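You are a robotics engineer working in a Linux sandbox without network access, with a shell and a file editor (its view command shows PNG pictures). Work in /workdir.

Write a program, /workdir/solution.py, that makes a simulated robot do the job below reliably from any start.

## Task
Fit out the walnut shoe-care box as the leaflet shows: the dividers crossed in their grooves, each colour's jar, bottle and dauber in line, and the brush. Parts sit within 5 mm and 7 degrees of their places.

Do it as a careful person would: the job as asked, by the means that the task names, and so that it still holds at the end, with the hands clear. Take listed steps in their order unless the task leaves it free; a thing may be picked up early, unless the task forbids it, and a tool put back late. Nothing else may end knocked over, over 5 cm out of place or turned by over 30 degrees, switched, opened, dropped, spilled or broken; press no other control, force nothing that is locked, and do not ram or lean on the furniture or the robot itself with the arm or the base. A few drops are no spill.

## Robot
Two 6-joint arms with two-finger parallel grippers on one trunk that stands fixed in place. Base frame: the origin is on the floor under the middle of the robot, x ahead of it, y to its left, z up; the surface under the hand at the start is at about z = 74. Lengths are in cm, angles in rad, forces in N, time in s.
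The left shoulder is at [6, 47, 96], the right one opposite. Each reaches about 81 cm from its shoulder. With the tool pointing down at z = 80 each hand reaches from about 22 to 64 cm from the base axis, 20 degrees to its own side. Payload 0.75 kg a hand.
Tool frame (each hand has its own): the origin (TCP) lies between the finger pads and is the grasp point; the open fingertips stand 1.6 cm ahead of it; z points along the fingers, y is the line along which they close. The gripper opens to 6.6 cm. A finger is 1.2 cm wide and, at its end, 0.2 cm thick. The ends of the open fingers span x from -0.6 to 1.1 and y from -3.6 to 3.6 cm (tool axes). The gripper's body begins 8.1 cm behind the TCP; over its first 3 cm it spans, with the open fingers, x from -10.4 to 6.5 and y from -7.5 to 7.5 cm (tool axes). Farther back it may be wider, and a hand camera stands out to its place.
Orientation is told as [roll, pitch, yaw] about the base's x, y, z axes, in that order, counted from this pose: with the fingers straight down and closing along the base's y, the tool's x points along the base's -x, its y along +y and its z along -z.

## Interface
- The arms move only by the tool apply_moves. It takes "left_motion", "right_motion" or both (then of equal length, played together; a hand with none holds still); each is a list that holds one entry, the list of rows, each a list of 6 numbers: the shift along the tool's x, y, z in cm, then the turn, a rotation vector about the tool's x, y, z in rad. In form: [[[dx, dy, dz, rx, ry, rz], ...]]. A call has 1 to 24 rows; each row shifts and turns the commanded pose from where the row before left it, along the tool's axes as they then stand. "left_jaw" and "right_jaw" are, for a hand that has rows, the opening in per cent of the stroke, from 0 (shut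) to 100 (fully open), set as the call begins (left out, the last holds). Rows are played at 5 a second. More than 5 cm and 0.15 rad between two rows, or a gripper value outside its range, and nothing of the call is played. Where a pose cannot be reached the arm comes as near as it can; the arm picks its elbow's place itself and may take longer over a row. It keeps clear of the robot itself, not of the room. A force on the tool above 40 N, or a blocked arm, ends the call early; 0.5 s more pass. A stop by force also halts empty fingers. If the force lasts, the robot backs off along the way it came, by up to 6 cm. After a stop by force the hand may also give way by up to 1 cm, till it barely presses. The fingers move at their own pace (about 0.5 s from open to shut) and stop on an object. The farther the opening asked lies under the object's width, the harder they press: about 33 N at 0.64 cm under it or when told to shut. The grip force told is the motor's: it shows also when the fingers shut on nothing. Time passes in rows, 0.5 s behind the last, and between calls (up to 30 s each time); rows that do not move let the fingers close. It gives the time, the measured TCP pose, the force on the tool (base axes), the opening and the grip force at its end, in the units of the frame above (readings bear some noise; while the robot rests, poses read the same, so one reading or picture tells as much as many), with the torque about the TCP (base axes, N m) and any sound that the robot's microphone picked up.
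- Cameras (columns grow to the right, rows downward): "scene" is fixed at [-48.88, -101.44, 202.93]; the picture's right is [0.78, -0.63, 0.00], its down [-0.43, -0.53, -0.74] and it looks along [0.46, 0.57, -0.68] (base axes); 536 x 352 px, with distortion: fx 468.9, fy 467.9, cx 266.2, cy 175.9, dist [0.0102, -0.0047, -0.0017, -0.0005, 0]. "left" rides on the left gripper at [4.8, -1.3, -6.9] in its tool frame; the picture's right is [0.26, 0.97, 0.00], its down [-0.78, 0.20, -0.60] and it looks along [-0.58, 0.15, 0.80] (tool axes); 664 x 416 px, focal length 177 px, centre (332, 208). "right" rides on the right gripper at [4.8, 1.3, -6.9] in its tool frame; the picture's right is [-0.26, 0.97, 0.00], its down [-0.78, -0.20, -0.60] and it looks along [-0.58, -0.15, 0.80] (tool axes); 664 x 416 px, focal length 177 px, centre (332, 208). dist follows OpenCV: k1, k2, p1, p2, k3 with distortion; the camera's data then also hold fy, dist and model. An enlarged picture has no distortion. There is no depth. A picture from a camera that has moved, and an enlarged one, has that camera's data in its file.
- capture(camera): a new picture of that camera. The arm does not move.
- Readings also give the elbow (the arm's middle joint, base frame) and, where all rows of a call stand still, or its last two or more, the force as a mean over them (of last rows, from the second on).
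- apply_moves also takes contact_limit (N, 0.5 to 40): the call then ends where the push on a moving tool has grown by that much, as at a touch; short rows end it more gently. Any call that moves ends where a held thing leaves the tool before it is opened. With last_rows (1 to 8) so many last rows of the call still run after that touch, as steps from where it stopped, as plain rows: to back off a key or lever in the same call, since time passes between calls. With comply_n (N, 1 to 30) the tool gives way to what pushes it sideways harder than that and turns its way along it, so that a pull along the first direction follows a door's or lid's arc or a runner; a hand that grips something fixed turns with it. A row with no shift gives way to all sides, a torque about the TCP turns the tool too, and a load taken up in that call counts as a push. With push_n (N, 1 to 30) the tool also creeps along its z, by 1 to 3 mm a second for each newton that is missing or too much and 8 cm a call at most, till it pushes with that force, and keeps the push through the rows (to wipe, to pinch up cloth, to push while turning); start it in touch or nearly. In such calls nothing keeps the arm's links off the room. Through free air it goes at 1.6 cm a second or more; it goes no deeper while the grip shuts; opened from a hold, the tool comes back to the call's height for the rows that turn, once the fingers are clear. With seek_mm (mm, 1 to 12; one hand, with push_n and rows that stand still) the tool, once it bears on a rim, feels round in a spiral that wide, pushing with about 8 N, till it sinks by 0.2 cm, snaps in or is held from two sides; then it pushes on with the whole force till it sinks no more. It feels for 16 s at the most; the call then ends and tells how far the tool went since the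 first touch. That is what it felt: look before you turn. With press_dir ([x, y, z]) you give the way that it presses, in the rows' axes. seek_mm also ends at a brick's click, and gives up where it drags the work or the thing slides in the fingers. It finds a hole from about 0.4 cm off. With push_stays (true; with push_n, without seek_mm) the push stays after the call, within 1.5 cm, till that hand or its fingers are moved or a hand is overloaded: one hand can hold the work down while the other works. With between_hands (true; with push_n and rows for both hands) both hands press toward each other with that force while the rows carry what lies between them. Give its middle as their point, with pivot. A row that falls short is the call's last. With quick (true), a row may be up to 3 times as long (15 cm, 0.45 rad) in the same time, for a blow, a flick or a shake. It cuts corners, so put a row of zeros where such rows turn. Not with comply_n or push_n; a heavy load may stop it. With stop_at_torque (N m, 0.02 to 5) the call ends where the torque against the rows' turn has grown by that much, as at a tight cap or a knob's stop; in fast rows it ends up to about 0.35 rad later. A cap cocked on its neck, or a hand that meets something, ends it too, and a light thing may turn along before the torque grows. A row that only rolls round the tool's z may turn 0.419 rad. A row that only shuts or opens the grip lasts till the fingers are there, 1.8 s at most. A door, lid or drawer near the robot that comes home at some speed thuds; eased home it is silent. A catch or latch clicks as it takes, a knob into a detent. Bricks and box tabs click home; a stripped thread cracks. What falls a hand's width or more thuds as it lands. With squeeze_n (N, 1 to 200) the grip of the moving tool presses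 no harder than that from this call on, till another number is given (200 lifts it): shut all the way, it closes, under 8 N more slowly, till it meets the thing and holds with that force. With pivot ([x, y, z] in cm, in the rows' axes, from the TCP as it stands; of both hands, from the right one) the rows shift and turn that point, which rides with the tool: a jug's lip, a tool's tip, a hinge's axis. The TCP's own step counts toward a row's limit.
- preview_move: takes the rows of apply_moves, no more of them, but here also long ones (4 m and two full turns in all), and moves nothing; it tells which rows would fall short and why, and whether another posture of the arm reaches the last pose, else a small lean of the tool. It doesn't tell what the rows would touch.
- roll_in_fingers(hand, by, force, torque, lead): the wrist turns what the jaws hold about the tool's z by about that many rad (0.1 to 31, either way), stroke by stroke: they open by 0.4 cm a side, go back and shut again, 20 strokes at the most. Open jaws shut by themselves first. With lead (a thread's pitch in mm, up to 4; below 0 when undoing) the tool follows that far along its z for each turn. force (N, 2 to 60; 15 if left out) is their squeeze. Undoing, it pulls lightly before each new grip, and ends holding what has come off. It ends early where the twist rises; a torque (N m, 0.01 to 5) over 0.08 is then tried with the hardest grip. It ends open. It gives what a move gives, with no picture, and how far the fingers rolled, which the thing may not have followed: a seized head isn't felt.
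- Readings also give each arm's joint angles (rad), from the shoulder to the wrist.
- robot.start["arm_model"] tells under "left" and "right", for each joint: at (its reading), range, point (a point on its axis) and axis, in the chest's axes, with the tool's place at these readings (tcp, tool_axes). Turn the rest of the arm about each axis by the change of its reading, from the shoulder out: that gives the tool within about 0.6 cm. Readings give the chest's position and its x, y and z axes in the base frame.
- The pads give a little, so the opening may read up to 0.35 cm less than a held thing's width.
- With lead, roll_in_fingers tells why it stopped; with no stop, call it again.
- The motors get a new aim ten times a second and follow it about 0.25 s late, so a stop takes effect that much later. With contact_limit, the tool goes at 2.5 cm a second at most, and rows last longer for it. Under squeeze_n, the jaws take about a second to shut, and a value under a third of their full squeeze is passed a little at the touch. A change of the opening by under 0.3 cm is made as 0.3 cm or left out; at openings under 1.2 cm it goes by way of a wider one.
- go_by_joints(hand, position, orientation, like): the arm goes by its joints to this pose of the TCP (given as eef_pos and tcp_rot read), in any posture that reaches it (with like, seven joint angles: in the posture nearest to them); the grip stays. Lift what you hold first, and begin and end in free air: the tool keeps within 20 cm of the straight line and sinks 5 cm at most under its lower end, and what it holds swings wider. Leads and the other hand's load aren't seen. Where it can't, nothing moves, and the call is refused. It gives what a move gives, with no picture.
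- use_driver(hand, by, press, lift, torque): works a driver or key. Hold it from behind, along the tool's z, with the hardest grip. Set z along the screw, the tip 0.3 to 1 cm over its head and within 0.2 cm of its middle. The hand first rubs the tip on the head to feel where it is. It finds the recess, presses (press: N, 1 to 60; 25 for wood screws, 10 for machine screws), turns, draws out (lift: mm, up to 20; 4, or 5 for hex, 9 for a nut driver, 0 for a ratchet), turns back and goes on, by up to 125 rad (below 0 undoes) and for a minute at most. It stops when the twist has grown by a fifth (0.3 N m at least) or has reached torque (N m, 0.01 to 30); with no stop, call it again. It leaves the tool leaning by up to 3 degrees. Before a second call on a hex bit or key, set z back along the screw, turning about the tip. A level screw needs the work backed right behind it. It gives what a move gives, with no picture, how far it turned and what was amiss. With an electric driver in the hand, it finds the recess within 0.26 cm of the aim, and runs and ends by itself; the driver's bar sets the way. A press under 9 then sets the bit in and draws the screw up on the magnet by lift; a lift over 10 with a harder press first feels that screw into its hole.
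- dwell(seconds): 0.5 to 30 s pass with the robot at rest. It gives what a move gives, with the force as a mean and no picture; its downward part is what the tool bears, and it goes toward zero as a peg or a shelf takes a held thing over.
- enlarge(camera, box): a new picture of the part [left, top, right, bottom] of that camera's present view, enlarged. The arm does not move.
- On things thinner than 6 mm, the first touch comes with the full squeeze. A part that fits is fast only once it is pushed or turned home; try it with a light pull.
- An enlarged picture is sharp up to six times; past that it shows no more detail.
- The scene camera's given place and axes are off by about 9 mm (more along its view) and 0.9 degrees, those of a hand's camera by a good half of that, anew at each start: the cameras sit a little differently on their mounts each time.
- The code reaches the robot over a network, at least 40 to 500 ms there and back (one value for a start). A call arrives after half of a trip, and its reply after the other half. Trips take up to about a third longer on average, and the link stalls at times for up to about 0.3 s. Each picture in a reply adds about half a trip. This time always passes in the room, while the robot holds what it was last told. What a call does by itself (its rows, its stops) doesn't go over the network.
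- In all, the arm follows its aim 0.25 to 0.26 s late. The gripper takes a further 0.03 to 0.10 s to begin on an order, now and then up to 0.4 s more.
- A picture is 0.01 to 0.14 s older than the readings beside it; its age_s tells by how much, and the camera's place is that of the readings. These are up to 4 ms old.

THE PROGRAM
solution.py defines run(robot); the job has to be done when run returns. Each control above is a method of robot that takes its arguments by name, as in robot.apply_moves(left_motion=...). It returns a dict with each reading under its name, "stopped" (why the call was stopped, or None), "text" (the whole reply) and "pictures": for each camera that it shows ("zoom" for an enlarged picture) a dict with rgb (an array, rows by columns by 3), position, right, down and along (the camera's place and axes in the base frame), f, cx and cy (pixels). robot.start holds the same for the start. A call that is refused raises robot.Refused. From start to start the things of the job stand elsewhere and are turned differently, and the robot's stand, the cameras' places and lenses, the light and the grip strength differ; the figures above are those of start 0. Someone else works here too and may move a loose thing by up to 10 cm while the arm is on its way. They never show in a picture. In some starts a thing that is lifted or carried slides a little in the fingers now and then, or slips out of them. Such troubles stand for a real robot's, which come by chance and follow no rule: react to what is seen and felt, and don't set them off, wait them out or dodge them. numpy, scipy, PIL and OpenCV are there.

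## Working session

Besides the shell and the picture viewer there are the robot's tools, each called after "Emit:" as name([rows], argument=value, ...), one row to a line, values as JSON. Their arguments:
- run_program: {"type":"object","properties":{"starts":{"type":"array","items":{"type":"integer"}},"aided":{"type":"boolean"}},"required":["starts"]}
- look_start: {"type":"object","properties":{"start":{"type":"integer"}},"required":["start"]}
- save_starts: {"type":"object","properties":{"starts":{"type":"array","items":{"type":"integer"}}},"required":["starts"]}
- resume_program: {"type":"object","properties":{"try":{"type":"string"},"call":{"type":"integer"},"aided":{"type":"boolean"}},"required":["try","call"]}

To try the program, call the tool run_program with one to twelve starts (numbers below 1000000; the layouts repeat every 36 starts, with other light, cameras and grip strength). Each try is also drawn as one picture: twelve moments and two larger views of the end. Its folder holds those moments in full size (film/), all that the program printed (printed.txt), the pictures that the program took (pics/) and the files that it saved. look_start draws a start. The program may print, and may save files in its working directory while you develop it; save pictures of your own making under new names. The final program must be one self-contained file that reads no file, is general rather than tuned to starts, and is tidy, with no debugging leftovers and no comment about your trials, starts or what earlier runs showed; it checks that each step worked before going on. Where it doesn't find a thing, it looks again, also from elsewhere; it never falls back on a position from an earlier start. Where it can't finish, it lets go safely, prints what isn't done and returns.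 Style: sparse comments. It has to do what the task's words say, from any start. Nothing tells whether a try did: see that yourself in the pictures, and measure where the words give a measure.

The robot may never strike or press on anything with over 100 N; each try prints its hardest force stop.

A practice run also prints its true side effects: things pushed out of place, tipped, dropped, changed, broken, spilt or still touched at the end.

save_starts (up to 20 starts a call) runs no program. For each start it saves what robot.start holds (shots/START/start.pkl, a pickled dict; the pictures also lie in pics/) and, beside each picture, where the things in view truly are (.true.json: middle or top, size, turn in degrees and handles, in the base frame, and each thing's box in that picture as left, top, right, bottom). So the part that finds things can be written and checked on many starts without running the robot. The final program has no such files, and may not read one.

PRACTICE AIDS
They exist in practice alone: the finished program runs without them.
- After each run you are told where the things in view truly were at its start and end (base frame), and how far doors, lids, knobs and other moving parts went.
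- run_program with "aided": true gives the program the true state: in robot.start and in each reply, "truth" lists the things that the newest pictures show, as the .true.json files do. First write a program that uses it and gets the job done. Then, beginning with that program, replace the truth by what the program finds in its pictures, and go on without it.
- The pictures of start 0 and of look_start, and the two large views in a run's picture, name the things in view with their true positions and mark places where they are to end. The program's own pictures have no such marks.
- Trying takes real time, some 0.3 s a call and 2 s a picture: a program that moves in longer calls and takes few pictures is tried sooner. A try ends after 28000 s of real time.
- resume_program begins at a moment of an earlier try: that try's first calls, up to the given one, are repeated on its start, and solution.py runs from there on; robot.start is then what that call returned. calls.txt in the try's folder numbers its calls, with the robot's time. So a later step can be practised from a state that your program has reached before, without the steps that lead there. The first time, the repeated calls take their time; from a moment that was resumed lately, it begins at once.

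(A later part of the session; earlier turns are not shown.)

```bash
cd /workdir && cat src/e_world.py
```

```text
# ---------------------------------------------------------------- what is where

CONTACT = np.array([PAD, 0, 0.9])
HALF_TURN = planar(0, 0, 0, np.pi)


def ring(radius, z, n=6):
    return [(radius * math.cos(a), radius * math.sin(a), z) for a in np.arange(n) * 2 * np.pi / n]


def grid(*axes):
    return list(itertools.product(*axes))


def stand(*sizes):
    s = Shape()
    s.blocks = [((-x / 2, -y / 2, 0), (x / 2, y / 2, z)) for x, y, z in sizes]
    return s


class Rest:
    """A way to lie, with its middle over the origin, and by how much its tilt is unsure."""

    def __init__(self, kind, roll, pitch, height):
        R = turn([0, pitch, 0]) @ turn([roll, 0, 0])
        upright = roll == pitch == 0
        lowest = ((kind.balls[:, :3] - kind.middle) @ R[2] - kind.balls[:, 3]).min()
        self.T = pose((0, 0, height - lowest), R) @ pose(-kind.middle)
        self.probes = kind.probes if upright else kind.bulk
        self.boxed = height >= FLOOR
        self.tilt = 0.15 if (roll + abs(pitch)) % (np.pi / 2) or height == RIM else 0.0 if upright else 0.04
        self.yaws = [0] if upright and kind.round else np.arange(0, np.pi * (2 - upright), (0.8 if upright else 1.4) / kind.size.max())


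class Grips:
    """Grasps that close on one width, as tool poses in the part's frame, and how awkward each is.

    A way is x and z of the spot, the tool's cant about x, its lean, and how far its tips pass the spot."""

    def __init__(self, shape, width, ways, steepest=np.pi, slack=1.7, slant=0.25):
        ways = np.array(ways)
        poses = np.array([pose((x, 0, z), turn([cant, 0, 0])) @ tool_pose((0, 0, 0), 0, lean) @ pose((-PAD, 0, past - TIP))
                          for x, z, cant, lean, past in ways])
        balls = np.vstack([gripper_balls(side, width) for side in (1, -1)])
        clear = (shape.distance(carry(poses, balls[:, :3])) - 1.25 * balls[:, 3])[:, balls[:, 3] > 0.4].min(1) > -0.2
        x, _, cant, lean, _ = ways[clear].T
        skew = np.abs(np.sin(2 * cant))
        self.width, self.gape, self.poses, self.slant = width, min(OPEN, width + slack), poses[clear], slant + skew.max() / 2
        self.awkward = 0.04 * x * x + 0.5 * (lean < -0.1) + 3 * (lean > steepest) + 3 * (skew > 0.1) + 2 * skew


class Kind:
    """A sort of part. Probes are (material, weight, points): inside it, or with a weight below 0 beside it.

    The probes fit a part that stands, the bulk fits it any way up. The grips seat it; the spare ones only pass it on."""

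    def __init__(self, name, shape, probes, bulk, size, grips, spare, base=0.0, rack=None, sure=1.3):
        self.name, self.shape, self.probes, self.bulk, self.size = name, shape, probes, bulk, np.array(size)
        self.grips, self.spare, self.rack, self.sure = Grips(shape, *grips), Grips(shape, *spare), rack, sure
        self.round, self.flat = size[0] == size[1], size[1] < 1
        self.middle = np.array([0, 0, size[2] / 2])
        r = size[1] / 2
        self.balls = np.array([(x, 0, z, r) for x in np.linspace(r - size[0] / 2, size[0] / 2 - r, 1 if self.round else 9)
                               for z in np.linspace(r, size[2] - r, 4 if self.round else 2)])
        self.turns = np.array([planar(0, 0, 0, a) for a in np.arange(0, 2 * np.pi, np.pi / (12 if self.round else 1))])
        tilts = grid([0], (0, 0.5, 1.0, np.pi / 2)) if self.round else grid((0, 0.75, np.pi / 2), (0, -3 / size[0], 3 / size[0]))
        self.rests = [Rest(self, 0, 0, base)] + [Rest(self, roll, pitch, height) for roll, pitch in tilts for height in (0, FLOOR, RIM)]


LEANS = np.radians(np.r_[-64:-40:4, -40:40:8, 40:65:4])
SIDELONG = np.radians([-120, -105, -90, -75, -60, 60, 75, 90, 105, 120])
ACROSS = grid((-np.pi / 2, np.pi / 2), np.radians(np.arange(-40, 41, 10)))
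BOX, GRIPPER = box_shape(), gripper_shape()
BOX_PROBES = [("felt", 0.3, grid((-3.5, -1, 1.5), (-5, 0, 5, 10), [1]) + grid((-4, 0, 4), [-11.9], [1])),
              ("walnut", 0.7, grid((-7.1, 5.2, 7.1), np.arange(-8, 15, 3.1), [4]) + grid((-5, -1, 3), (-14.6, -9, 14.6), [4])),
              ("walnut", -0.3, grid((-9.5, 9.5), (-10, 0, 10), [4.5]) + grid((-4, 4), (-17, 17), [4.5]))]


def divider(long):
    half = 11.65 if long else 5.85
    xs = [x for x in np.arange(0.7 - half, half - 0.5, (half - 0.7) / (7 if long else 4)) if not long or abs((x + 2.9) % 5.8 - 2.9) > 0.6]
    ends = (-half - 1, half + 1)
    probes = [("pine top", 1, grid(xs, [0], [3.4])), ("pine top", -0.8, grid(xs, (-0.9, 0.9), [3.4])), ("pine top", -0.2, grid(ends, [0], [3.4]))]
    bulk = [("pine", 1, grid(xs, [0], (0.7, 2.7))), ("pine", -0.6, grid(xs, [0], (-0.9, 4.3))), ("pine", -0.3, grid(ends, [0], (0.7, 2.7)))]
    grips = 0.6, grid((-8.7, -2.9, 2.9, 8.7) if long else (-2.9, 2.9), [2.75], [0], LEANS, [0.7])
    spots = (-9.8, -3.5, 3.5, 9.8) if long else (-4.8, -3.5, 3.5, 4.8)
    spare = 3.4, [(x, 1.7, cant, lean, 0.2 - abs(math.tan(lean)) / 2) for x in spots for cant, lean in ACROSS], np.pi, 1.0, 0.55
    return Kind("long divider" if long else "short divider", divider_shape(long), probes, bulk, (2 * half, 0.6, 3.4), grips, spare,
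                0.8, stand((1.16 * half + 2, 2.0, 2.0), (1.16 * half + 2.7, 4.9, 0.8)), 1.2)


def jar(c):
    probes = [(c + " top", 0.7, ring(1.5, 5.3) + ring(0.6, 5.3, 3)), (c + " top", -0.7, ring(3, 5.3)), (c, 0.3, ring(1.2, 3.8))]
    bulk = [(c, 0.8, ring(1.3, 3.8) + ring(1.3, 4.8)), (c, 0.2, ring(1.3, 0.5)), (c, -0.7, ring(3.3, 4.6) + ring(1, 6.7))]
    grips, spare = (4.1, grid([0], [4.75], [0], LEANS, [0.7])), (4.6, grid([0], [1.3], [0], SIDELONG, [0.7]))
    return Kind(c + " jar", jar_shape(c), probes, bulk, (4.6, 4.6, 5.3), grips, spare)


def bottle(c):
    probes = [("white top", 0.6, ring(0.7, 8.4)), ("white top", -0.6, ring(1.9, 8.4)), (c, 0.6, ring(1.8, 4.8)), (c, -0.3, ring(3.8, 4))]
    bulk = [("white", 0.4, ring(0.5, 7.7)), ("white", -0.3, ring(2.1, 7.7)), (c, 0.7, ring(1.2, 5.0) + ring(1.2, 0.5, 3)), (c, -0.4, ring(3.5, 5))]
    grips, spare = (2.3, grid([0], [7.45], [0], LEANS, [0.7])), (4.5, grid([0], [3.0], [0], SIDELONG, [0.7]))
    return Kind(c + " bottle", bottle_shape(c), probes, bulk, (4.5, 4.5, 8.4), grips, spare, sure=1.25)


def dauber(c):
    m, band = c.replace("black", "dark"), ("brass", 0.3, [(0, 0, 7.7)])
    probes = [(m, 0.7, ring(0.6, 9.6)), (m, 0.4, grid([0], [0], (4.4, 5.2, 6, 6.8))), band, (m, -1, ring(1.7, 5.2) + ring(2, 9.6))]
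    bulk = [(m, 0.4, ring(0.5, 9.3)), (m, 0.5, grid([0], [0], np.arange(1, 7))), band, (m, -1, ring(1.6, 2) + ring(1.6, 5) + ring(2.1, 9.3))]
    grips, spare = (2.1, grid([0], [9.3], [0], LEANS, [0.7]), 0.66), (1.1, grid([0], (2.2, 5.4), [0], SIDELONG, [0.5]))
    return Kind(c + " dauber", dauber_shape(c), probes, bulk, (2.2, 2.2, 10.4), grips, spare, 0.6, stand((4.2, 4.2, 3.0)), 1.1)


def brush():
    xs = np.linspace(-5.2, 5.2, 6)
    beside = grid((-4, 0, 4), (-2.9, 2.9), [4.8]) + grid((-7.4, 7.4), (-0.8, 0.8), [4.8])
    probes = [("beech top", 1, grid(xs, (-1, 1), [4.8])), ("beech top", -0.8, beside)]
    bulk = [("beech", 0.7, grid(xs, (-1, 1), [4.1])), ("black", 0.3, grid(xs, [0], [1.4])), ("beech", -0.6, beside + grid(xs, [0], [6.2]))]
    spots = -2.5, 0, 2.5
    grips = 4.0, grid(spots, [4.25], [0], LEANS, [0.7]) + grid(spots, [3.95], (-0.55, -0.35, 0.35, 0.55), LEANS, [0.7])
    spare = 5.0, [(x, 2.5, cant, lean, 0.7) for x in (-3, 3) for cant, lean in ACROSS]
    return Kind("brush", brush_shape(), probes, bulk, (12.8, 4.0, 5.0), grips, spare)


LONG, SHORT, BRUSH = divider(True), divider(False), brush()
JARS, BOTTLES, DAUBERS = ([make(c) for c in COLOURS] for make in (jar, bottle, dauber))


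def finger_hulls(arm, angles, opening):
    return [carry(arm.camera(angles) @ inv(arm.mount), finger_hull(side, opening)) for side in (1, -1)]


class Shot(View):
    """A hand camera's picture, colour-balanced; its pose follows the arm's calibration."""

    def __init__(self, arm, picture, angles, opening):
        super().__init__(picture, arm.camera(angles), finger_hulls(arm, angles, opening))
        colour = self.table_colour(arm.cast, 0.07)
        if colour is not None:
            arm.level = 0.3 * arm.level + 0.7 * colour.mean()
        self.balance(arm.level * arm.cast * TABLE_COLOUR / TABLE_COLOUR.mean())
        self.arm, self.angles = arm, angles
        self.refresh()

    def refresh(self):
        self.camera, self.tool = self.arm.camera(self.angles), self.arm.true_pose(self.angles)


def learn_camera(arm, takes):
    """Finds the camera's colour cast, and its place beside the fingers, from (picture, angles, opening)."""
    mount = arm.mount
    views = [View(picture, arm.camera(angles), finger_hulls(arm, angles, opening)) for picture, angles, opening in takes]
    colours = [c for c in (view.table_colour(1, 0.3) for view in views) if c is not None] or [TABLE_COLOUR]
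    arm.cast = np.median([c / c.mean() for c in colours], 0) * TABLE_COLOUR.mean() / TABLE_COLOUR
    arm.level = np.median([c.mean() for c in colours])
    sights = []
    for picture, _, opening in takes[:5]:
        view = View(picture, mount)
        view.balance(arm.level * arm.cast * TABLE_COLOUR / TABLE_COLOUR.mean())
        sights += [(view, finger_shape(side, opening), np.eye(4)) for side in (1, -1)]
    tips = np.array([PAD, 0, TIP])
    found = max((fit(sights, loose(tips, (0.4, 0.4, 0.8), 0.009, mount[:3, :3])) for _ in range(3)), key=lambda f: f.score)
    arm.mount = shifted(mount, tips - carry(found.motion, tips)) if found.score > 0.4 else mount


class Calibration:
    """A Kalman filter over both arms' errors and the box's place, fed by every picture of the box."""

    ARM = [0.02, 0.012, 0.012, 0.04, 0.03, 0.04, 0.08, 0.08, 0.1, 0.009, 0.009, 0.009]
    JITTER = np.array([0.5, 0.6, 0.8, 2.0, 2.0, 1.5]) / 1000

    def __init__(self, arms):
        self.arms = arms
        self.place = np.zeros(3)
        self.covariance = np.diag(np.r_[self.ARM, self.ARM, 1, 1, 1] ** 2)

    @property
    def box(self):
        return planar(self.place[0], self.place[1], TABLE, self.place[2])

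    def put_box(self, T, shift=1.2, yaw=0.06):
        self.place = np.array([T[0, 3], T[1, 3], heading(T[:3, 0])])
        self.covariance[24:] = self.covariance[:, 24:] = 0
        self.unsettle(shift, yaw)

    def unsettle(self, shift, yaw):
        self.covariance[24:, 24:] += np.diag([shift, shift, yaw]) ** 2

    def expect(self, shot):
        """How the box seems to move in a shot with each unknown, and with the joints' play."""
        shot.refresh()
        centre, first = shot.tool[:3, 3], 12 * self.arms.index(shot.arm)
        slopes = np.zeros((6, 27))
        for k in range(12):
            D = shot.camera @ inv(shot.arm.camera(shot.angles, shot.arm.error + 1e-4 * np.eye(12)[k]))
            slopes[:, first + k] = np.r_[carry(D, centre) - centre, turn_of(D[:3, :3])] / 1e-4
        slopes[0, 24] = slopes[1, 25] = 1
        slopes[:, 26] = np.r_[np.cross(UP, centre - self.box[:3, 3]), UP]
        play = slopes[:, first:first + 6] * self.JITTER
        return centre, slopes, play @ play.T + np.diag([0.03] * 3 + [0.0015] * 3) ** 2

    def freedom(self, shot):
        centre, slopes, noise = self.expect(shot)
        return Freedom(centre, np.linalg.cholesky(slopes @ self.covariance @ slopes.T + 4 * noise))

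    def update(self, shot, freedom, found):
        centre, slopes, noise = self.expect(shot)
        seen = np.r_[carry(found.motion, centre) - centre, turn_of(found.motion[:3, :3])]
        evidence = np.linalg.inv(found.information - 0.999 * np.eye(6))
        S = slopes @ self.covariance @ slopes.T + noise + 6 * freedom.basis @ evidence @ freedom.basis.T
        S = S * max(1, seen @ np.linalg.solve(S, seen) / 16)
        gain = self.covariance @ slopes.T @ np.linalg.inv(S)
        change = gain @ seen
        self.covariance = self.covariance - gain @ S @ gain.T
        for k, arm in enumerate(self.arms):
            arm.error = arm.error + change[12 * k:12 * k + 12]
        self.place = self.place + change[24:]
        shot.refresh()


class Chart:
    """Several views, laid over level planes, in which parts are sought by their probes."""

    def __init__(self, views, low=(18, -62), high=(86, 62), cell=0.3):
        self.views, self.cell = views, cell
        xs, ys = (np.arange(a, b, cell) for a, b in zip(low, high))
        self.floor = np.stack(np.meshgrid(xs, ys, [TABLE], indexing="ij"), -1)[:, :, 0].astype(np.float32)
        self.steep, self.maps = [np.uint8(view.free * np.maximum(-view.rays()[..., 2], 0) ** 3) for view in views], {}

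    def lay(self, view, image, z):
        """A view's image, laid over the level z."""
        plane = np.array([(0, self.cell, 0), (self.cell, 0, 0), self.floor[0, 0] + z * UP - view.eye]).T
        lens = np.array([(view.f, 0, view.centre[0]), (0, view.f, view.centre[1]), (0, 0, 1)])
        flags = cv2.INTER_LINEAR | cv2.WARP_INVERSE_MAP
        return cv2.warpPerspective(image, lens @ view.camera[:3, :3].T @ plane, self.floor.shape[1::-1], flags=flags) / np.float32(255)

    def layers(self, material, z):
        """From each view, the material's likeness over the level z, and the weight that it has there."""
        for view, steep in zip(self.views, self.steep):
            over = view.eye[2] - TABLE - z
            if over > 2:
                yield self.lay(view, view.likeness(material), z), self.lay(view, steep, z) * np.float32(900 / over ** 2)

    def map(self, material, z):
        z = round(z * 2.5) / 2.5
        if (material, z) not in self.maps:
            total, weights = np.zeros(self.floor.shape[:2], np.float32), 0.03
            for likeness, weight in self.layers(material, z):
                total, weights = total + likeness * weight, weights + weight
            self.maps[material, z] = total / weights
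        return self.maps[material, z]

    def rate(self, probes, T):
        total = 0.0
        for material, weight, points in probes:
            for x, y, z in carry(T, points) - self.floor[0, 0]:
                i, j = np.clip(np.rint([x / self.cell, y / self.cell]), 0, np.array(self.floor.shape[:2]) - 1).astype(int)
                total += weight / len(points) * self.map(material, max(z, 0))[i, j] if z > -0.4 else 0
        return total

    def peaks(self, probes, rest, yaws, count, allowed=True):
        """The likeliest poses of a thing that rests as given, turned by any of the yaws."""
        best, which = np.full(self.floor.shape[:2], -9, np.float32), np.zeros(self.floor.shape[:2])
        rows, cols = best.shape
        for yaw in yaws:
            score = np.zeros_like(best)
            for material, weight, points in probes:
                for x, y, z in carry(planar(0, 0, 0, yaw) @ rest, points):
                    i, j = round(x / self.cell), round(y / self.cell)
                    if z > 0 and abs(i) < rows and abs(j) < cols:
                        part = self.map(material, z)[max(i, 0):rows + min(i, 0), max(j, 0):cols + min(j, 0)]
                        score[max(-i, 0):rows + min(-i, 0), max(-j, 0):cols + min(-j, 0)] += np.float32(weight / len(points)) * part
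            which[score > best] = yaw
            best = np.maximum(best, score)
        best = np.where(allowed, best, np.float32(-9))
        cv2.rectangle(best, (0, 0), (cols - 1, rows - 1), -9, int(6 / self.cell))
        found = []
        for _ in range(count):
            i, j = np.unravel_index(best.argmax(), best.shape)
            found.append((float(best[i, j]), planar(*self.floor[i, j], which[i, j]) @ rest))
            cv2.circle(best, (int(j), int(i)), int(2 / self.cell), -9, -1)
        return found


class Ground:
    """The bare table, and how high the unknown things on it can be: no view passes through them."""

    def __init__(self, chart, box):
        self.floor, self.cell, self.front = chart.floor, chart.cell, None
        self.bare = cv2.distanceTransform((chart.map("table", 0) > 0.6).astype(np.uint8), cv2.DIST_L2, 3) * self.cell
        self.relief, solid = np.zeros(self.bare.shape, np.float32), self.floor[..., 0] > box[0, 3] - 18
        for z in np.arange(0, 17, 1.6):
            solid &= sum((weight > 0.1) * likeness ** 2 for likeness, weight in chart.layers("table", z)) < 0.7
            self.relief[solid] = z + 1.6
        self.relief = cv2.morphologyEx(self.relief, cv2.MORPH_OPEN, np.ones((9, 9)))
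        leaflet = (self.floor[..., 0] - box[0, 3] - 19) / 0.55
        self.relief = np.clip(np.maximum(self.relief, leaflet), 0, 28).astype(np.float32)

    def explain(self, things):
        self.front = min(T[0, 3] for _, T in things)
        for shape, T in things:
            X = carry(inv(T), self.floor)
            beyond = (np.abs(X - shape.centre)[..., :2] - shape.extent[:2]).max(-1)
            self.relief[beyond < 2.5] = 0
            self.bare = np.minimum(self.bare, beyond - 1)
        self.relief = cv2.dilate(self.relief, np.ones((7, 7)))

    def cells(self, X):
        return tuple(np.clip(np.rint((X[:, :2] - self.floor[0, 0, :2]) / self.cell), 0, np.array(self.bare.shape) - 1).astype(int).T)

    def bears(self, poses, balls):
        """Tells for each pose whether bare table lies under the balls, no nearer to its edge than the parts stood."""
        X = carry(poses, balls[:, :3])
        bare = self.bare[self.cells(X.reshape(-1, 3))].reshape(len(poses), -1)
        return ((bare > 0.7 * balls[:, 3]) & (X[..., 0] > self.front - 1)).all(1)

    def height(self, X):
        return self.relief[self.cells(X)]
```

```bash
cd /workdir && cat src/f_bench.py
```

```text
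# ---------------------------------------------------------------- the bench as the pictures show it

SURVEY = [((33, 8, 100), -10, 10), ((52, 8, 99), -25, 22), ((44, 14, 100), -65, 15),
          ((54, 36, 99), -45, 5), ((44, 30, 99), 15, 12), ((30, 30, 101), 0, 0)]
SEARCHES = 5
STOCK = [LONG] + [SHORT] * 3 + BOTTLES + JARS + DAUBERS + [BRUSH]


class Part:
    """A part's pose is kept in the box's frame while it is in the box, and is None while it is held or lost."""

    def __init__(self, kind):
        self.kind, self.T, self.boxed, self.seat = kind, None, False, None
        self.home, self.last = None, np.array([45.0, 0.0, TABLE])
        self.searches, self.vain = SEARCHES, []  # where it was reached for in vain

    def doubt(self, T, fading):
        away = np.linalg.norm(np.array([self.last] + self.vain) - carry(T, self.kind.middle), axis=1)
        far = 0 if self.home is None else 0.015 * max(away[0] - 30, 0)
        return fading * min(away[0], 25) + far + 0.08 * (away[1:] < 3.5).sum()


class Bench:
    def __init__(self, robot):
        self.arms = [Arm(robot, hand) for hand in HANDS]
        self.calibration = Calibration(self.arms)
        self.parts, self.racks = [Part(kind) for kind in STOCK], []
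        self.ground = self.busy = None
        self.first = []  # the survey's pictures
        self.just_found = False

    @property
    def box(self):
        return self.calibration.box

    def where(self, part):
        return self.box @ part.T if part.boxed else part.T

    def put(self, part, T):
        local = inv(self.box) @ T
        part.boxed = bool((np.abs(carry(local, part.kind.middle)[:2]) < (7.6, 15.05)).all())
        part.T, part.last = local if part.boxed else T, carry(T, part.kind.middle)
        part.home = part.last if part.home is None else part.home

    def things(self, without=None):
        """Shapes and poses of all that is known to stand on the table."""
        parts = [(p.kind.shape, self.where(p)) for p in self.parts if p.T is not None and p is not without]
        return parts + self.racks + ([(BOX, self.box)] if self.calibration.place.any() else [])

    def room(self, poses, balls, without=None, more=()):
        """For each pose, the balls' least distance from known things, and their depth in what may be a thing."""
        X = carry(poses, balls[:, :3]).reshape(-1, 3)
        radii = np.tile(balls[:, 3], len(X) // len(balls))
        free = X[:, 2] - TABLE
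        for shape, T in self.things(without) + list(more):
            local = carry(inv(T), X)
            near = np.flatnonzero((np.abs(local - shape.centre) < shape.extent + 3 + radii[:, None]).all(1))
            free[near] = np.minimum(free[near], shape.distance(local[near]))
        depth = (self.ground.height(X) if self.ground else 12) + TABLE + radii - X[:, 2]
        return (free - radii).reshape(-1, len(balls)).min(1), np.maximum(depth.reshape(-1, len(balls)).max(1), 0)

    def other(self, arm):
        return self.arms[arm is self.arms[0]]

    def company(self, arm):
        """The other hand and its load, as things."""
        other = self.other(arm)
        return [(GRIPPER, other.tool), (other.held[0].kind.shape, other.load)] if other.held else []

    def travel(self, arm, goal):
        """Takes the arm to the goal's angles, as low over everything as is safe."""
        balls, start = arm.balls, arm.now
        line = arm.true_pose(np.linspace(start, goal, 2 + int(np.abs(goal - start).max() / 0.04)))
        heights, routes = line[:, 2, 3].copy(), []
        apart = np.linalg.norm(line[:, None, :2, 3] - line[[0, -1], :2, 3], axis=2)
        excused = np.maximum(self.room(line[[0, -1]], balls)[1] - 0.4 * apart, 0).max(1)
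        for rise in np.arange(0, 22, 1.5):
            line[:, 2, 3] = np.maximum(heights, min(heights[0], heights[-1]) + rise)
            path = arm.angles(line)[0]
            free, depth = self.room(arm.true_pose(path), balls, more=self.company(arm))
            lack = np.maximum(np.minimum(0.6 + 0.5 * apart.min(1), 3.0 if arm.held else 1.8) - free, 0).max()
            routes.append((30 * lack + 2 * np.maximum(depth - excused, 0).max() + rise, rise, path, line[:, 2, 3] - heights))
            if routes[-1][0] == rise:
                break
        _, _, path, raised = min(routes, key=lambda route: route[:2])
        if raised[0] > 1:
            arm.glide(arm.true_pose(path[0]), 3.0)
        if raised[-1] > 1:
            arm.follow(path[1:])
            arm.glide(arm.true_pose(goal), 3.0)
        else:
            arm.follow(np.vstack([path[1:], goal]))

    def park(self, arm):
        goal = arm.angles(tool_pose((30, 42 * arm.side, 106), -0.2 * arm.side, 0.1))[0]
        if np.abs(arm.now - goal).max() > 0.15:
            self.travel(arm, goal)

    def call(self, arm):
        """Clears the table for this arm."""
        self.busy = self.other(arm)
        self.park(self.busy)
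        self.busy = arm

    def shoot(self, arm):
        return Shot(arm, *arm.capture())

    def vantage(self, arm, target, distance, tried=(), along=None):
        """Angles from which the camera sees the target well, unlike those tried or along a line, and what they cost."""
        radial = heading(target - arm.links.shoulder)
        choices = itertools.product(np.radians(np.arange(-90, 91, 18)), np.radians(np.arange(-10, 51, 12)), (-0.8, 0, 0.8), (0, 5))
        T = np.array([tool_pose(target, radial + a, lean, roll) @ pose((-2.5, 0, -distance - more)) for a, lean, roll, more in choices])
        c, cost = arm.angles(T)[0], arm.strain(T) + 0.1 * (np.linalg.norm(T[:, :3, 3] - target, axis=1) - distance)
        free, depth = self.room(T, gripper_balls(arm.side, OPEN), more=self.company(arm))
        cost += 10 * np.maximum(2.8 - free, 0) + 4 * depth
        eyes = (T @ arm.mount)[:, :3, 3]
        if along is not None:
            cost += 4 * np.maximum(0.6 - np.abs(unit(eyes - target) @ along), 0)
        for shape, where in self.things() + self.company(arm):
            back = inv(where)
            if shape.distance(carry(back, target)[None])[0] > 0.2:
                cost += 1.5 * shape.hides(np.tile(carry(back, target), (len(T), 1)), carry(back, eyes))
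        for other in tried:
            cost += 4 * np.exp(-((c - other) ** 2).sum(1) / 0.8)
        return c[cost.argmin()], cost.min()

    def view(self, target, distance, shots=(), arms=None):
        """A picture of the target from a new side, by the arm that takes it most easily."""
        offers = []
        for arm in arms or self.arms:
            goal, cost = self.vantage(arm, np.array(target), distance, [s.angles for s in shots if s.arm is arm])
            offers.append((cost + (arm is not self.busy) + 99 * bool(arm.held), arm, goal))
        _, arm, goal = min(offers, key=lambda offer: offer[0])
        self.call(arm)
        arm.jaw = arm.jaw if arm.held else OPEN
        self.travel(arm, goal)
        return self.shoot(arm)

    def watch(self, arm, target):
        """A picture by the free hand, which sees from the side how this one holds its part."""
        other = self.other(arm)
        self.travel(other, self.vantage(other, target, 13, along=arm.tool[:3, 1])[0])
        return self.shoot(other)

    def anchor(self, shot):
        """Ties a picture to the box, if it shows it."""
        appears = self.check_box(shot)
        shot.camera = self.box @ inv(appears) @ shot.camera
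        return shot

    def blockers(self, shot, without=None):
        held = shot.arm.held
        own = [(held[0].kind.shape, shot.tool @ inv(held[1]))] if held and held[0] is not without else []
        return self.things(without) + own + self.company(shot.arm)

    def box_share(self, shot):
        return shot.sees(carry(self.box, grid((-7, 0, 7), (-14, -7, 0, 7, 14), [RIM]))).mean()

    def see_box(self, shot):
        """Refines the calibration by a picture. Gives the box's pose as it appears there, and whether the picture speaks against it."""
        if not self.box_share(shot):
            return None, False
        blockers = [(shape, T) for shape, T in self.blockers(shot) if shape is not BOX]
        freedom = self.calibration.freedom(shot)
        found = fit([(shot, BOX, self.box)], freedom, blockers)
        print("   box fit", round(found.score, 2), round(found.weakest, 2), found.count, gap(self.box, found.motion @ self.box).round(3))  # dbg
        if found.weakest < 0.37 or found.count < 40:
            return None, found.count > 40 and found.weakest < (0.33 if found.count > 100 else 0.2)
        appears = inv(shot.camera) @ found.motion @ self.box
        self.calibration.update(shot, freedom, found)
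        return shot.camera @ appears, False

    def check_box(self, shot):
        """The box's pose as a picture shows it, or as it is known where the picture can't tell."""
        appears, denied = self.see_box(shot)
        if denied and not self.just_found:
            raise BoxMoved("the box isn't where it was")
        return self.box if appears is None else appears

    def find_box(self, shots):
        chart = Chart(shots, (10, -46), (86, 44), 0.6)
        self.calibration.put_box(chart.peaks(BOX_PROBES, np.eye(4), np.radians(np.arange(0, 360, 8)), 1)[0][1])
        rough, guesses = self.box, []
        shots = sorted(shots, key=lambda s: -self.box_share(s) / np.linalg.norm(s.eye - rough[:3, 3]) ** 0.5)
        for flip, along in itertools.product((np.eye(4), HALF_TURN), (-3, 3)):
            T = rough @ pose((0, along, 0)) @ flip
            fits = [fit([(s, BOX, T)], loose(rough[:3, 3], (1.5, 2, 1), (0.03, 0.03, 0.08))) for s in shots[:3]]
            guesses.append((np.mean([f.score for f in fits]), max(fits, key=lambda f: f.score).motion @ T))
        self.calibration.put_box(max(guesses, key=lambda guess: guess[0])[1], 1.5)
        return sum(self.see_box(s)[0] is not None for s in shots if self.box_share(s) > 0.3) > 1

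    def plain(self, part, T, shot):
        """The share of a part at T that a picture would show."""
        size = part.kind.size
        X = carry(T, grid(*[(-a / 2.5, a / 2.5) for a in size[:2]], size[2] * np.array([0.4, 1])))
        seen = shot.sees(X)
        for shape, where in self.blockers(shot, part):
            seen &= ~shape.hides(carry(inv(where), X), carry(inv(where), shot.eye))
        return seen.mean()

    def measure(self, part, T, shots, shift=0.4, tilt=0.0):
        """Fits a part, near T, to the pictures that show it best."""
        kind = part.kind
        worth = [self.plain(part, T, shot) ** 2 / np.linalg.norm(shot.eye - T[:3, 3]) for shot in shots]
        best = [shots[k] for n, k in enumerate(np.argsort(worth)[:-5:-1]) if n == 0 or worth[k] > 0.005]
        upright = T[2, 2] > 0.99
        turns = (tilt * (not (kind.flat and upright and tilt < 0.1)), tilt, 0 if kind.round and upright else shift / 8 + tilt)
        freedom = loose(carry(T, kind.middle), (shift, shift, 0.12 + 4 * tilt), turns, turn([0, 0, heading(T[:3, 0])]))
        found = fit([(shot, kind.shape, T) for shot in best], freedom, self.things(part))
        return found.score * min(1, found.count / 25), found.motion @ T

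    def measure_either(self, part, T, shots, shift, tilt):
        """As measure, but a divider that doesn't stand is also tried with its edges swapped, if a picture shows its face."""
        face = part.kind.flat and any(abs(carry(inv(T), shot.eye)[1]) > 4 for shot in shots)
        flips = [np.eye(4)] + [about(part.kind.middle, (np.pi, 0, 0))] * bool(face and T[2, 2] < 0.9)
        return max((self.measure(part, T @ flip, shots, shift, tilt) for flip in flips), key=lambda found: found[0])

    def crowded(self, part, T):
        """Tells whether a known thing is in the way of a part at T, or is so much in line with it as to be taken for it."""
        X = carry(T, part.kind.balls[:, :3])
        things = [(shape, where, 0.7 * (shape is part.kind.shape), 0.25) for shape, where in self.things(part) if shape is not part.kind.rack]
        if part.kind.flat and abs(T[2, 1]) < 0.5:
            things += [(other.kind.shape, self.where(other), 1.5, 0.45) for other in self.parts if other.seat and other.kind.flat]
        return any((shape.distance(carry(inv(where), X)) < margin).mean() > share for shape, where, margin, share in things)

    def sighting(self, part, T, chart, probes, shift, tilt):
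        """Fits a part near T and rates it by colours and edges. What stood there in the first pictures is a fixture."""
        kind, likely = part.kind, chart.rate(probes, T)
        score, T = self.measure_either(part, T, chart.views, shift, tilt)
        if score < 0.25 or self.crowded(part, T):
            return 0, T
        sunk = max(TABLE - carry(T, kind.balls[:, :3])[:, 2].min(), 0)
        rating = max(likely, chart.rate(probes, T)) + 1.5 * score - sunk - tilt * kind.flat
        if self.first:
            middle, homes = carry(T, kind.middle), [other.home for other in self.parts if other.kind is kind]
            rating -= 0.03 * max(self.ground.height(middle[None])[0] - kind.size[2] - 1, 0)
            if rating > 0.7 and all(home is not None and np.linalg.norm(middle - home) > 2 for home in homes):
                rating -= 1.5 * max(self.measure(part, T, self.first, 0.15, 0.02)[0] - 0.25, 0)
        return rating, T

    def find(self, part, chart, demand=0.0, fading=0.0):
        """Looks for a part all over a chart. With fading, a sighting counts for less the farther it is from the last."""
        kind, guesses = part.kind, []
        rests = kind.rests[:1] if part.home is None else kind.rests
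        beyond = (np.abs(carry(inv(self.box), chart.floor)[..., :2]) - (7.6, 15.05)).max(-1)
        for rest in rests:
            allowed = beyond < kind.size.max() / 4 if rest.boxed else beyond > 0
            peaks = chart.peaks(rest.probes, rest.T, rest.yaws, 2 if rest.tilt else 14 if kind is SHORT else 5, allowed)
            guesses += [(likely - rest.tilt - part.doubt(T, fading), rest, T) for likely, T in peaks if likely > 0.3 and not self.crowded(part, T)]
        guesses = sorted(guesses, key=lambda guess: -guess[0])[:3 + len(rests) // 2]
        found = [self.sighting(part, T, chart, rest.probes, 0.4 + 2 * rest.tilt, rest.tilt) for _, rest, T in guesses]
        if not found:
            return False
        rating, T = max(found, key=lambda sighting: sighting[0] - part.doubt(sighting[1], fading))
        if len(rests) > 1 and kind.round and rating < kind.sure + 0.3:
            head = kind.size[2] - 1.2
            for tilt, azimuth in grid((0.45, 0.9, 1.35), np.arange(10) * np.pi / 5):
                askew = pose(carry(T, head * UP), turn([0, 0, azimuth]) @ turn([0, tilt, 0])) @ pose(-head * UP)
                found.append(self.sighting(part, askew, chart, kind.bulk, 0.9, 0.2))
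        rating, T = max(((rating - part.doubt(T, fading), T) for rating, T in found), key=lambda sighting: sighting[0])
        print("   find", kind.name, len(rests), round(rating, 2), 0, np.r_[carry(T, kind.middle), T[2, :3]].round(2))  # dbg
        if rating > kind.sure + demand:
            self.put(part, T)
        elif not fading:
            part.last = carry(T, kind.middle)
        return part.T is not None

    def locate(self, part):
        """Looks for a part around where it was last, from more and more sides, then all over the table."""
        part.T, part.seat, shots = None, None, []
        demand = (0.2 if part.home is None else 0.45) - 0.06 * (SEARCHES - part.searches)
        part.searches -= 1
        centre = np.r_[part.last[:2], TABLE + 3]
        for reach in (0, 0, 0, 0, 9, 9, 9):
            angle = 2.1 * len(shots)
            shots.append(self.anchor(self.view(centre + reach * np.array([math.cos(angle), math.sin(angle), 0]), 22, shots)))
            chart = Chart(shots, centre[:2] - 21 - reach, centre[:2] + 21 + reach)
            if len(shots) > 2 and self.find(part, chart, demand - 0.075 * len(shots), 0.01):
                return True
        part.vain += [part.last] if part.home is None else []
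        return self.find(part, Chart(shots + self.look_round()))

    def roll_call(self, shot, but=None):
        """Notes as lost the loose parts that a picture should show plainly and doesn't; tells whether all are there."""
        complete = True
        for part in self.parts:
            if part.T is not None and part.seat is None and part is not but:
                T = self.where(part)
                near = np.linalg.norm(carry(T, part.kind.middle) - shot.eye) < 22
                if near and self.plain(part, T, shot) > 0.7 and self.measure(part, T, [shot], 0.3)[0] < 0.12:
                    print("   MISSING", part.kind.name, self.measure(part, T, [shot], 0.3)[0])  # dbg
                    part.T, complete = None, False
        return complete

    def relocate_box(self):
        centre, shots = self.box[:3, 3] + 3 * UP, []
        for _ in range(3):
            shots.append(self.view(centre, 26, shots))
        self.just_found = self.find_box(shots) or self.find_box(self.look_round())
        return self.just_found

    def look_round(self):
        shots = []
        for arm in self.arms:
            if arm.held:
                continue
            self.call(arm)
            arm.jaw, takes = OPEN, []
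            for (x, y, z), azimuth, lean in SURVEY:
                self.travel(arm, arm.angles(tool_pose((x, y * arm.side, z), math.radians(azimuth) * arm.side, math.radians(lean)))[0])
                takes.append(arm.capture())
            if self.ground is None:
                learn_camera(arm, takes)
            shots += [Shot(arm, *take) for take in takes]
        return shots

    def survey(self):
        shots = self.look_round()
        found = self.find_box(shots)
        for arm in self.arms[::-1]:
            near = []
            for offset in ((0, 0, 3), (0, 0, 3), (0, 0, 3), (10, 14 * arm.side, 3)):
                near.append(self.view(self.box[:3, 3] + offset, 20, near, [arm]))
                if self.box_share(near[-1]) > 0.3:
                    found = self.see_box(near[-1])[0] is not None
            shots += near
        if not found and not self.relocate_box():
            return False
        for shot in shots:
            shot.refresh()
        chart = Chart(shots)
        self.ground = Ground(chart, self.box)
        for part in self.parts:
            self.find(part, chart)
        self.racks = [(p.kind.rack, shifted(p.T, (0, 0, TABLE - p.T[2, 3]))) for p in self.parts if p.T is not None and p.kind.rack]
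        self.ground.explain(self.things())
        self.first = shots
        return True
```

```bash
cd /workdir && cat src/g_plan.py
```

```text
# ---------------------------------------------------------------- planning

LIFT, STAGE = 4.4, 9.0  # how far a part is raised after a pick, and from how far a hand comes to take one over
HANDOVER = 12.0
SPREAD = 5.8  # fingertips this far apart miss a divider's slots


class Seat:
    """A place for a part, in the box's frame if it lies in the box."""

    def __init__(self, kind, T, boxed=True):
        self.kind, self.T, self.boxed = kind, T, boxed

    def offset(self, T):
        """How far a part's middle lies from its place, and by what angle it is turned out of it."""
        D = inv(self.T) @ T
        angle = math.atan2(np.linalg.norm(D[:2, 2]), D[2, 2])
        if not self.kind.round:
            angle = math.hypot(angle, math.atan2(D[1, 0], abs(D[0, 0])))
        return np.linalg.norm(carry(D, self.kind.middle) - self.kind.middle), angle

    def holds(self, T):
        shift, angle = self.offset(T)
        return shift < (0.42 if self.kind.size[1] > 3 else 0.32) and angle < 0.1


STEPS = [[Seat(LONG, planar(*CROSS, FLOOR, np.pi / 2))],
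         [Seat(SHORT, planar(CROSS[0], y, FLOOR, 0)) for y in GROOVES],
         [Seat(kind, pose((JAR_ROW, y, FLOOR))) for kind, y in zip(JARS, COLUMNS)],
         [Seat(kind, pose((BOTTLE_ROW, y, FLOOR))) for kind, y in zip(BOTTLES, COLUMNS)],
         [Seat(kind, pose((HOLE_ROW, y, FLOOR))) for kind, y in zip(DAUBERS, COLUMNS)],
         [Seat(BRUSH, pose((0, BAY, FLOOR)))]]


class Leg:
    """One pick and one placing: the arm, its grasp in the part's frame, and the part's turns at both ends. Or a drag along a route."""

    def __init__(self, cost=np.inf, part=None, seat=None, arm=None, grips=None, grasp=None, turns=None, route=None):
        self.cost, self.part, self.seat, self.arm, self.grips, self.grasp, self.turns = cost, part, seat, arm, grips, grasp, turns
        self.route, self.relay = route, False


def cheapest(legs):
    return min(legs, key=lambda leg: leg.cost, default=Leg())


def routes(cells, passable):
    """The shortest ways from the middle of a grid to its passable cells, as lists of their numbers, the nearest first."""
    numbers = {cells[k]: k for k in np.flatnonzero(passable)}
    found = [[numbers.pop((0, 0))]] if (0, 0) in numbers else []
    for route in found:
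        i, j = cells[route[-1]]
        found += [route + [numbers.pop((i + a, j + b))] for a, b in grid((0, 1, -1), (0, 1, -1)) if (i + a, j + b) in numbers]
    return found


class Planner:
    """Chooses arms and grasps. A part gets to its seat at once, by way of a station, or from hand to hand."""

    def __init__(self, bench):
        self.bench, self.known = bench, {}
        self.failures, self.misses = [], collections.Counter()

    def costs(self, arm, part, T, grips, grasp=None, more=()):
        """The cost of holding the part at T, for each of its turns and grasps."""
        tools = T @ part.kind.turns[:, None] @ (grips.poses if grasp is None else grasp)
        cost = 0.7 * arm.strain(tools) + 0.3 * arm.strain(shifted(tools, LIFT * UP)) + 1.5 * (1 + tools[..., 2, 2])
        cost[(np.abs(tools[..., 2, 1]) > grips.slant) | (tools[..., 2, 2] > -0.4 + 0.2 * (grasp is not None))] = np.inf
        fair = np.isfinite(cost)
        if fair.any():
            balls = gripper_balls(arm.side, grips.gape)
            body = balls[:, 3] > 1.5
            balls[~body, 3] *= 1 if grips is part.kind.grips else 0.5
            fingers, depth = self.bench.room(tools[fair], balls[~body], part, more)
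            rest, deeper = self.bench.room(tools[fair], balls[body], part, more)
            cost[fair] += (8 * np.maximum(0.5 - fingers, 0) ** 2 + 2 * np.maximum(1.5 - rest, 0) ** 2 + 0.15 * np.maximum(depth, deeper)
                           + np.where((fingers < -0.15) | (rest < 0.1), np.inf, 0))
            for hand, tool in self.failures:
                if hand == arm.hand:
                    cost[fair] += 1.5 * np.exp(-((tools[fair] - tool) ** 2 * (20, 20, 20, 1)).sum((1, 2)) / 4)
        return cost

    def options(self, arm, part, T):
        key = arm.hand, id(part), T.tobytes()
            self.known[key] = self.costs(arm, part, T, part.kind.grips)

    def leg(self, part, source, seat):
        kind, legs = part.kind, []
        for arm in self.bench.arms:
            pick, place = self.options(arm, part, source), self.options(arm, part, self.bench.where(seat))
            cost = pick.min(0) + place.min(0) + kind.grips.awkward + 3 * self.misses[arm, seat]
            g = cost.argmin()
            legs.append(Leg(cost[g], part, seat, arm, kind.grips, kind.grips.poses[g], kind.turns[[pick[:, g].argmin(), place[:, g].argmin()]]))
        return cheapest(legs)

    def lift(self, part, T):
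        """The leg that takes up a part at T by a spare grasp, for the other hand."""
        kind, legs = part.kind, []
        for arm in self.bench.arms:
            cost, balls = self.costs(arm, part, T, kind.spare) + kind.spare.awkward + HANDOVER, gripper_balls(arm.side, kind.spare.gape)
            free = self.bench.room(T @ kind.turns[:, None] @ kind.spare.poses, balls[balls[:, 3] > 0.4], part)[0]
            cost += 4 * np.maximum(0.8 - free.reshape(cost.shape), 0) * kind.flat
            t, g = np.unravel_index(cost.argmin(), cost.shape)
            legs.append(Leg(cost[t, g], part, None, arm, kind.spare, kind.spare.poses[g], kind.turns[[t]]))
        return cheapest(legs)

    def press(self, arm, part, T):
        """The tool's poses that put both fingertips on a lying divider at each of the places T, and their costs."""
        bench, balls = self.bench, gripper_balls(arm.side, SPREAD)
        spots = carry(T, [part.kind.middle])[:, 0] + 0.4 * UP
        ways = grid(heading(T[0, :3, 0]) + np.array([-np.pi / 2, np.pi / 2]), np.arange(-0.4, 0.7, 0.2))
        tools = np.array([tool_pose((0, 0, 0), *way) @ pose((-PAD, 0, -TIP)) for way in ways])
        tools = np.array([shifted(tools, spot) for spot in spots])
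        free = bench.room(shifted(tools, UP), balls[balls[:, 3] > 0.4], part)[0].reshape(len(T), -1)
        return tools, arm.strain(tools) + 2 * (1 + tools[..., 2, 2]) + np.where(free < 0.1, np.inf, 2 * np.maximum(1 - free, 0))

    def drag(self, part):
        """The leg that draws a lying divider to where the fingers get round one of its ends, if that is worth it."""
        bench, kind, T = self.bench, part.kind, self.bench.where(part)
        if not kind.flat or part.boxed or abs(T[2, 1]) < 0.5 or not part.searches:
            return None
        cells, yaw = grid(range(-16, 17), range(-12, 13)), heading(T[:3, 0])
        moves = np.array([pose(shift) for shift in carry(planar(0, 0, 0, yaw), np.c_[cells, np.zeros(len(cells))])])
        level = planar(*carry(T, kind.middle)[:2], TABLE + 0.3, yaw) @ pose(R=turn([np.pi / 2, 0, 0])) @ pose(-kind.middle)
        places, ends, here = moves @ T, moves @ level, len(cells) // 2
        on_way, at_end = (np.array([shape.distance(carry(inv(where) @ poses, kind.balls[:, :3])) for shape, where in bench.things(part)])
                          for poses in (places, ends))
        on_way, tight = on_way.min(2), 2 * np.clip(2.5 - np.maximum(at_end[..., :4].min((0, 2)), at_end[..., -4:].min((0, 2))), 0, 2.5)
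        X = carry(places, kind.balls[:, :3])
        risk = bench.ground.height(X.reshape(-1, 3)).reshape(len(cells), -1).max(1) + np.maximum(bench.ground.front - 1 - X[..., 0].min(1), 0)
        passable = (on_way > np.minimum(on_way[:, [here]], 0.6) - 0.15).all(0) & (risk <= risk[here])
        least, best = self.lift(part, T).cost + tight[here] * (1 + len(part.vain)) - 4, None
        for arm in bench.arms:
            tools, cost = self.press(arm, part, places)
            way = (cost[here] + 0.3 * np.median(np.minimum(cost[passable], 10), 0)).argmin()
            for route in routes(cells, passable & np.isfinite(cost[:, way])):
                total = cost[route, way].max() + 0.1 * len(route) + tight[route[-1]]
                if len(route) > 2 and tight[route[-1]] < 3.5 and total + HANDOVER < least:
                    total += self.lift(part, ends[route[-1]]).cost
                    if total < least:
                        least, best = total, Leg(total, part, arm=arm, route=tools[route, way])
        return best

    def stations(self, part):
        """Free places where the part can wait for another grasp."""
        bench, kind = self.bench, part.kind
        seats = STEPS[4] if kind in DAUBERS else STEPS[2] + STEPS[3] if kind.round else []
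        seats = [s for s in seats if not bench.crowded(part, bench.where(s))]
        if kind in DAUBERS:
            return seats
        yaws = [0] if kind.round else np.arange(6) * np.pi / 6
        spots = np.array([planar(x, y, TABLE, yaw) for x, y, yaw in grid(np.arange(bench.ground.front, 60, 3.0), np.arange(-27, 28, 3.0), yaws)])
        spots = spots[bench.ground.bears(spots, kind.balls) & (bench.room(shifted(spots, 2 * UP), kind.balls, part)[0] > 1.5)]
        reach = np.max([np.linalg.norm(spots[:, :3, 3] - arm.links.shoulder, axis=1) for arm in bench.arms], 0)
        return seats + [Seat(kind, T, False) for T in spots[np.argsort(reach, kind="stable")][:8 if kind.round else 30]]

    def by_way_of(self, part, station, goals):
        """What it costs to stop at a station, and to go on from there."""
        toll = 2.5 if part.kind in JARS + BOTTLES else 4.0
        return toll + cheapest(self.leg(part, self.bench.where(station), seat) for seat in goals).cost

    def plan(self, part, seat, direct=True):
        """The first leg of the easiest way to the seat."""
        source = self.bench.where(part)
        best = self.leg(part, source, seat) if direct else Leg()
        for station in self.stations(part) if best.cost > 4 else ():
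            first = self.leg(part, source, station)
            if station is not seat and first.cost + 2.5 < best.cost:
                first.cost, first.relay = first.cost + self.by_way_of(part, station, [seat]), True
                best = cheapest([best, first])
        return cheapest([best, self.drag(part) or self.lift(part, source)]) if direct and best.cost > HANDOVER else best

    def onward(self, arm, seat):
        """The leg that takes the held part, as it sits in the fingers, to a seat."""
        part, grasp = arm.held
        cost = self.costs(arm, part, self.bench.where(seat), arm.grips, grasp)[:, 0] + 3 * self.misses[arm, seat]
        return Leg(cost.min(), part, seat, arm, arm.grips, grasp, part.kind.turns[[0, cost.argmin()]])

    def meeting_poses(self, giver):
        """Poses of the held part between the arms, with what they cost the giver."""
        bench, (part, grasp) = self.bench, giver.held
        angles = grid(-giver.side * np.radians(np.arange(0, 121, 20)), np.radians(np.arange(0, 91, 15)), np.radians(np.arange(0, 360, 20)))
        tools = np.array([tool_pose((0, 0, 0), *a) for a in angles])
        tools = shifted(tools, -carry(tools @ inv(grasp), [part.kind.middle])[:, 0])
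        tools = np.concatenate([shifted(tools, point) for point in grid((32, 40), [0], (TABLE + 15, TABLE + 22))])
        cost = giver.strain(tools) + giver.strain(backed(tools, 6)) + np.maximum(0.3 + giver.side * tools[:, 1, 2], 0) * 10
        tools, cost = tools[cost < 3], cost[cost < 3]
        free, depth = bench.room(tools, giver.balls)
        return tools @ inv(grasp), cost + 2 * np.maximum(3 - free, 0) + depth + 0.03 * (tools[:, 2, 3] - TABLE)

    def handover(self, giver, grips, onward):
        """The leg in which the other hand takes the held part in the air, given what each of its grasps costs from then on."""
        bench, (part, grasp), taker = self.bench, giver.held, self.bench.other(giver)
        places, base = self.meeting_poses(giver)
        theirs, mine = gripper_balls(giver.side, giver.opening + 1.2), gripper_balls(taker.side, grips.gape)
        points, legs = carry(np.array([grasp, backed(grasp, 3)]), theirs[:, :3]), []
        for g, turned in grid(np.flatnonzero(np.isfinite(onward)), part.kind.turns[::1 + part.kind.round]):
            tool = turned @ grips.poses[g]
            own = carry(np.array([backed(tool, d) for d in (0, 2, 5)]), mine[:, :3])
            space = (np.linalg.norm(own[:, :, None, None] - points, axis=-1) - mine[:, 3, None, None] - theirs[:, 3]).min(axis=(0, 2, 3))
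            tight = 3 * np.maximum(np.where(mine[:, 3] > 1.5, 2.5, 1.2) - space, 0).max() ** 2
            if space.min() > 0.4 and len(places):
                tools = places @ tool
                cost = base + taker.strain(tools) + taker.strain(backed(tools, STAGE)) + np.maximum(0.3 + taker.side * tools[:, 1, 2], 0) * 10
                few = np.argsort(cost)[:6]
                free, depth = bench.room(tools[few], mine)
                cost = cost[few] + 2 * np.maximum(3 - free, 0) + depth + onward[g] + grips.awkward[g] + tight
                legs.append(Leg(cost.min(), part, Seat(part.kind, places[few[cost.argmin()]], False), taker, grips, grips.poses[g], [turned]))
        return cheapest(legs)

    def go_on(self, arm, goals, due):
        """The next leg for a held part. Its goals may be taken now only if they are due."""
        self.known, part, taker = {}, arm.held[0], self.bench.other(arm)
        kind, direct = part.kind, goals if due else []
        stops = [(seat, 0.0) for seat in direct] + [(s, self.by_way_of(part, s, goals)) for s in self.stations(part) if s not in direct]
        best = Leg()
        for seat, later in stops if arm.grips is kind.grips else ():
            leg = self.onward(arm, seat)
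            leg.cost, leg.relay = leg.cost + min(later, 40), seat not in direct
            best = cheapest([best, leg])
        if best.cost > 25 and stops:
            onward = np.min([self.options(taker, part, self.bench.where(seat)).min(0) + later for seat, later in stops], 0)
            best = cheapest([best, self.handover(arm, kind.grips, onward + HANDOVER)])
        return best if best.cost < 60 else self.handover(arm, kind.spare, np.zeros(len(kind.spare.poses)))

    def bars(self, seats, part):
        """Tells whether filling the seats would put a loose part out of the hands' reach."""
        bench, grips = self.bench, part.kind.grips
        if part.T is None or part.seat:
            return False
        coming = [(seat.kind.shape, bench.where(seat)) for seat in seats]
        now, later = (np.min([self.costs(arm, part, bench.where(part), grips, more=more) + grips.awkward for arm in bench.arms])
                      for more in ((), coming))
        return later > now + 2

    def next_leg(self, seats):
        """Among the open seats of a step, those whose parts have to change hands come first."""
        self.known = {}
        brush = self.bench.parts[-1]
        if seats[0].kind in DAUBERS and self.bars(seats, brush):
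            leg = self.plan(brush, STEPS[-1][0], direct=False)
            if np.isfinite(leg.cost):
                return leg
        legs = [self.plan(part, seat) for seat in seats for part in self.bench.parts
                if part.kind is seat.kind and part.T is not None and part.seat is None]
        legs = [leg for leg in legs if np.isfinite(leg.cost)]
        waiting = [leg for leg in legs if leg.part.boxed]
        relays = [leg for leg in legs if leg.relay]
        if seats[0].kind is SHORT or not legs:
            return min(waiting or legs, key=lambda leg: leg.cost, default=None)
        return max(waiting or relays or legs, key=lambda leg: leg.cost)
```

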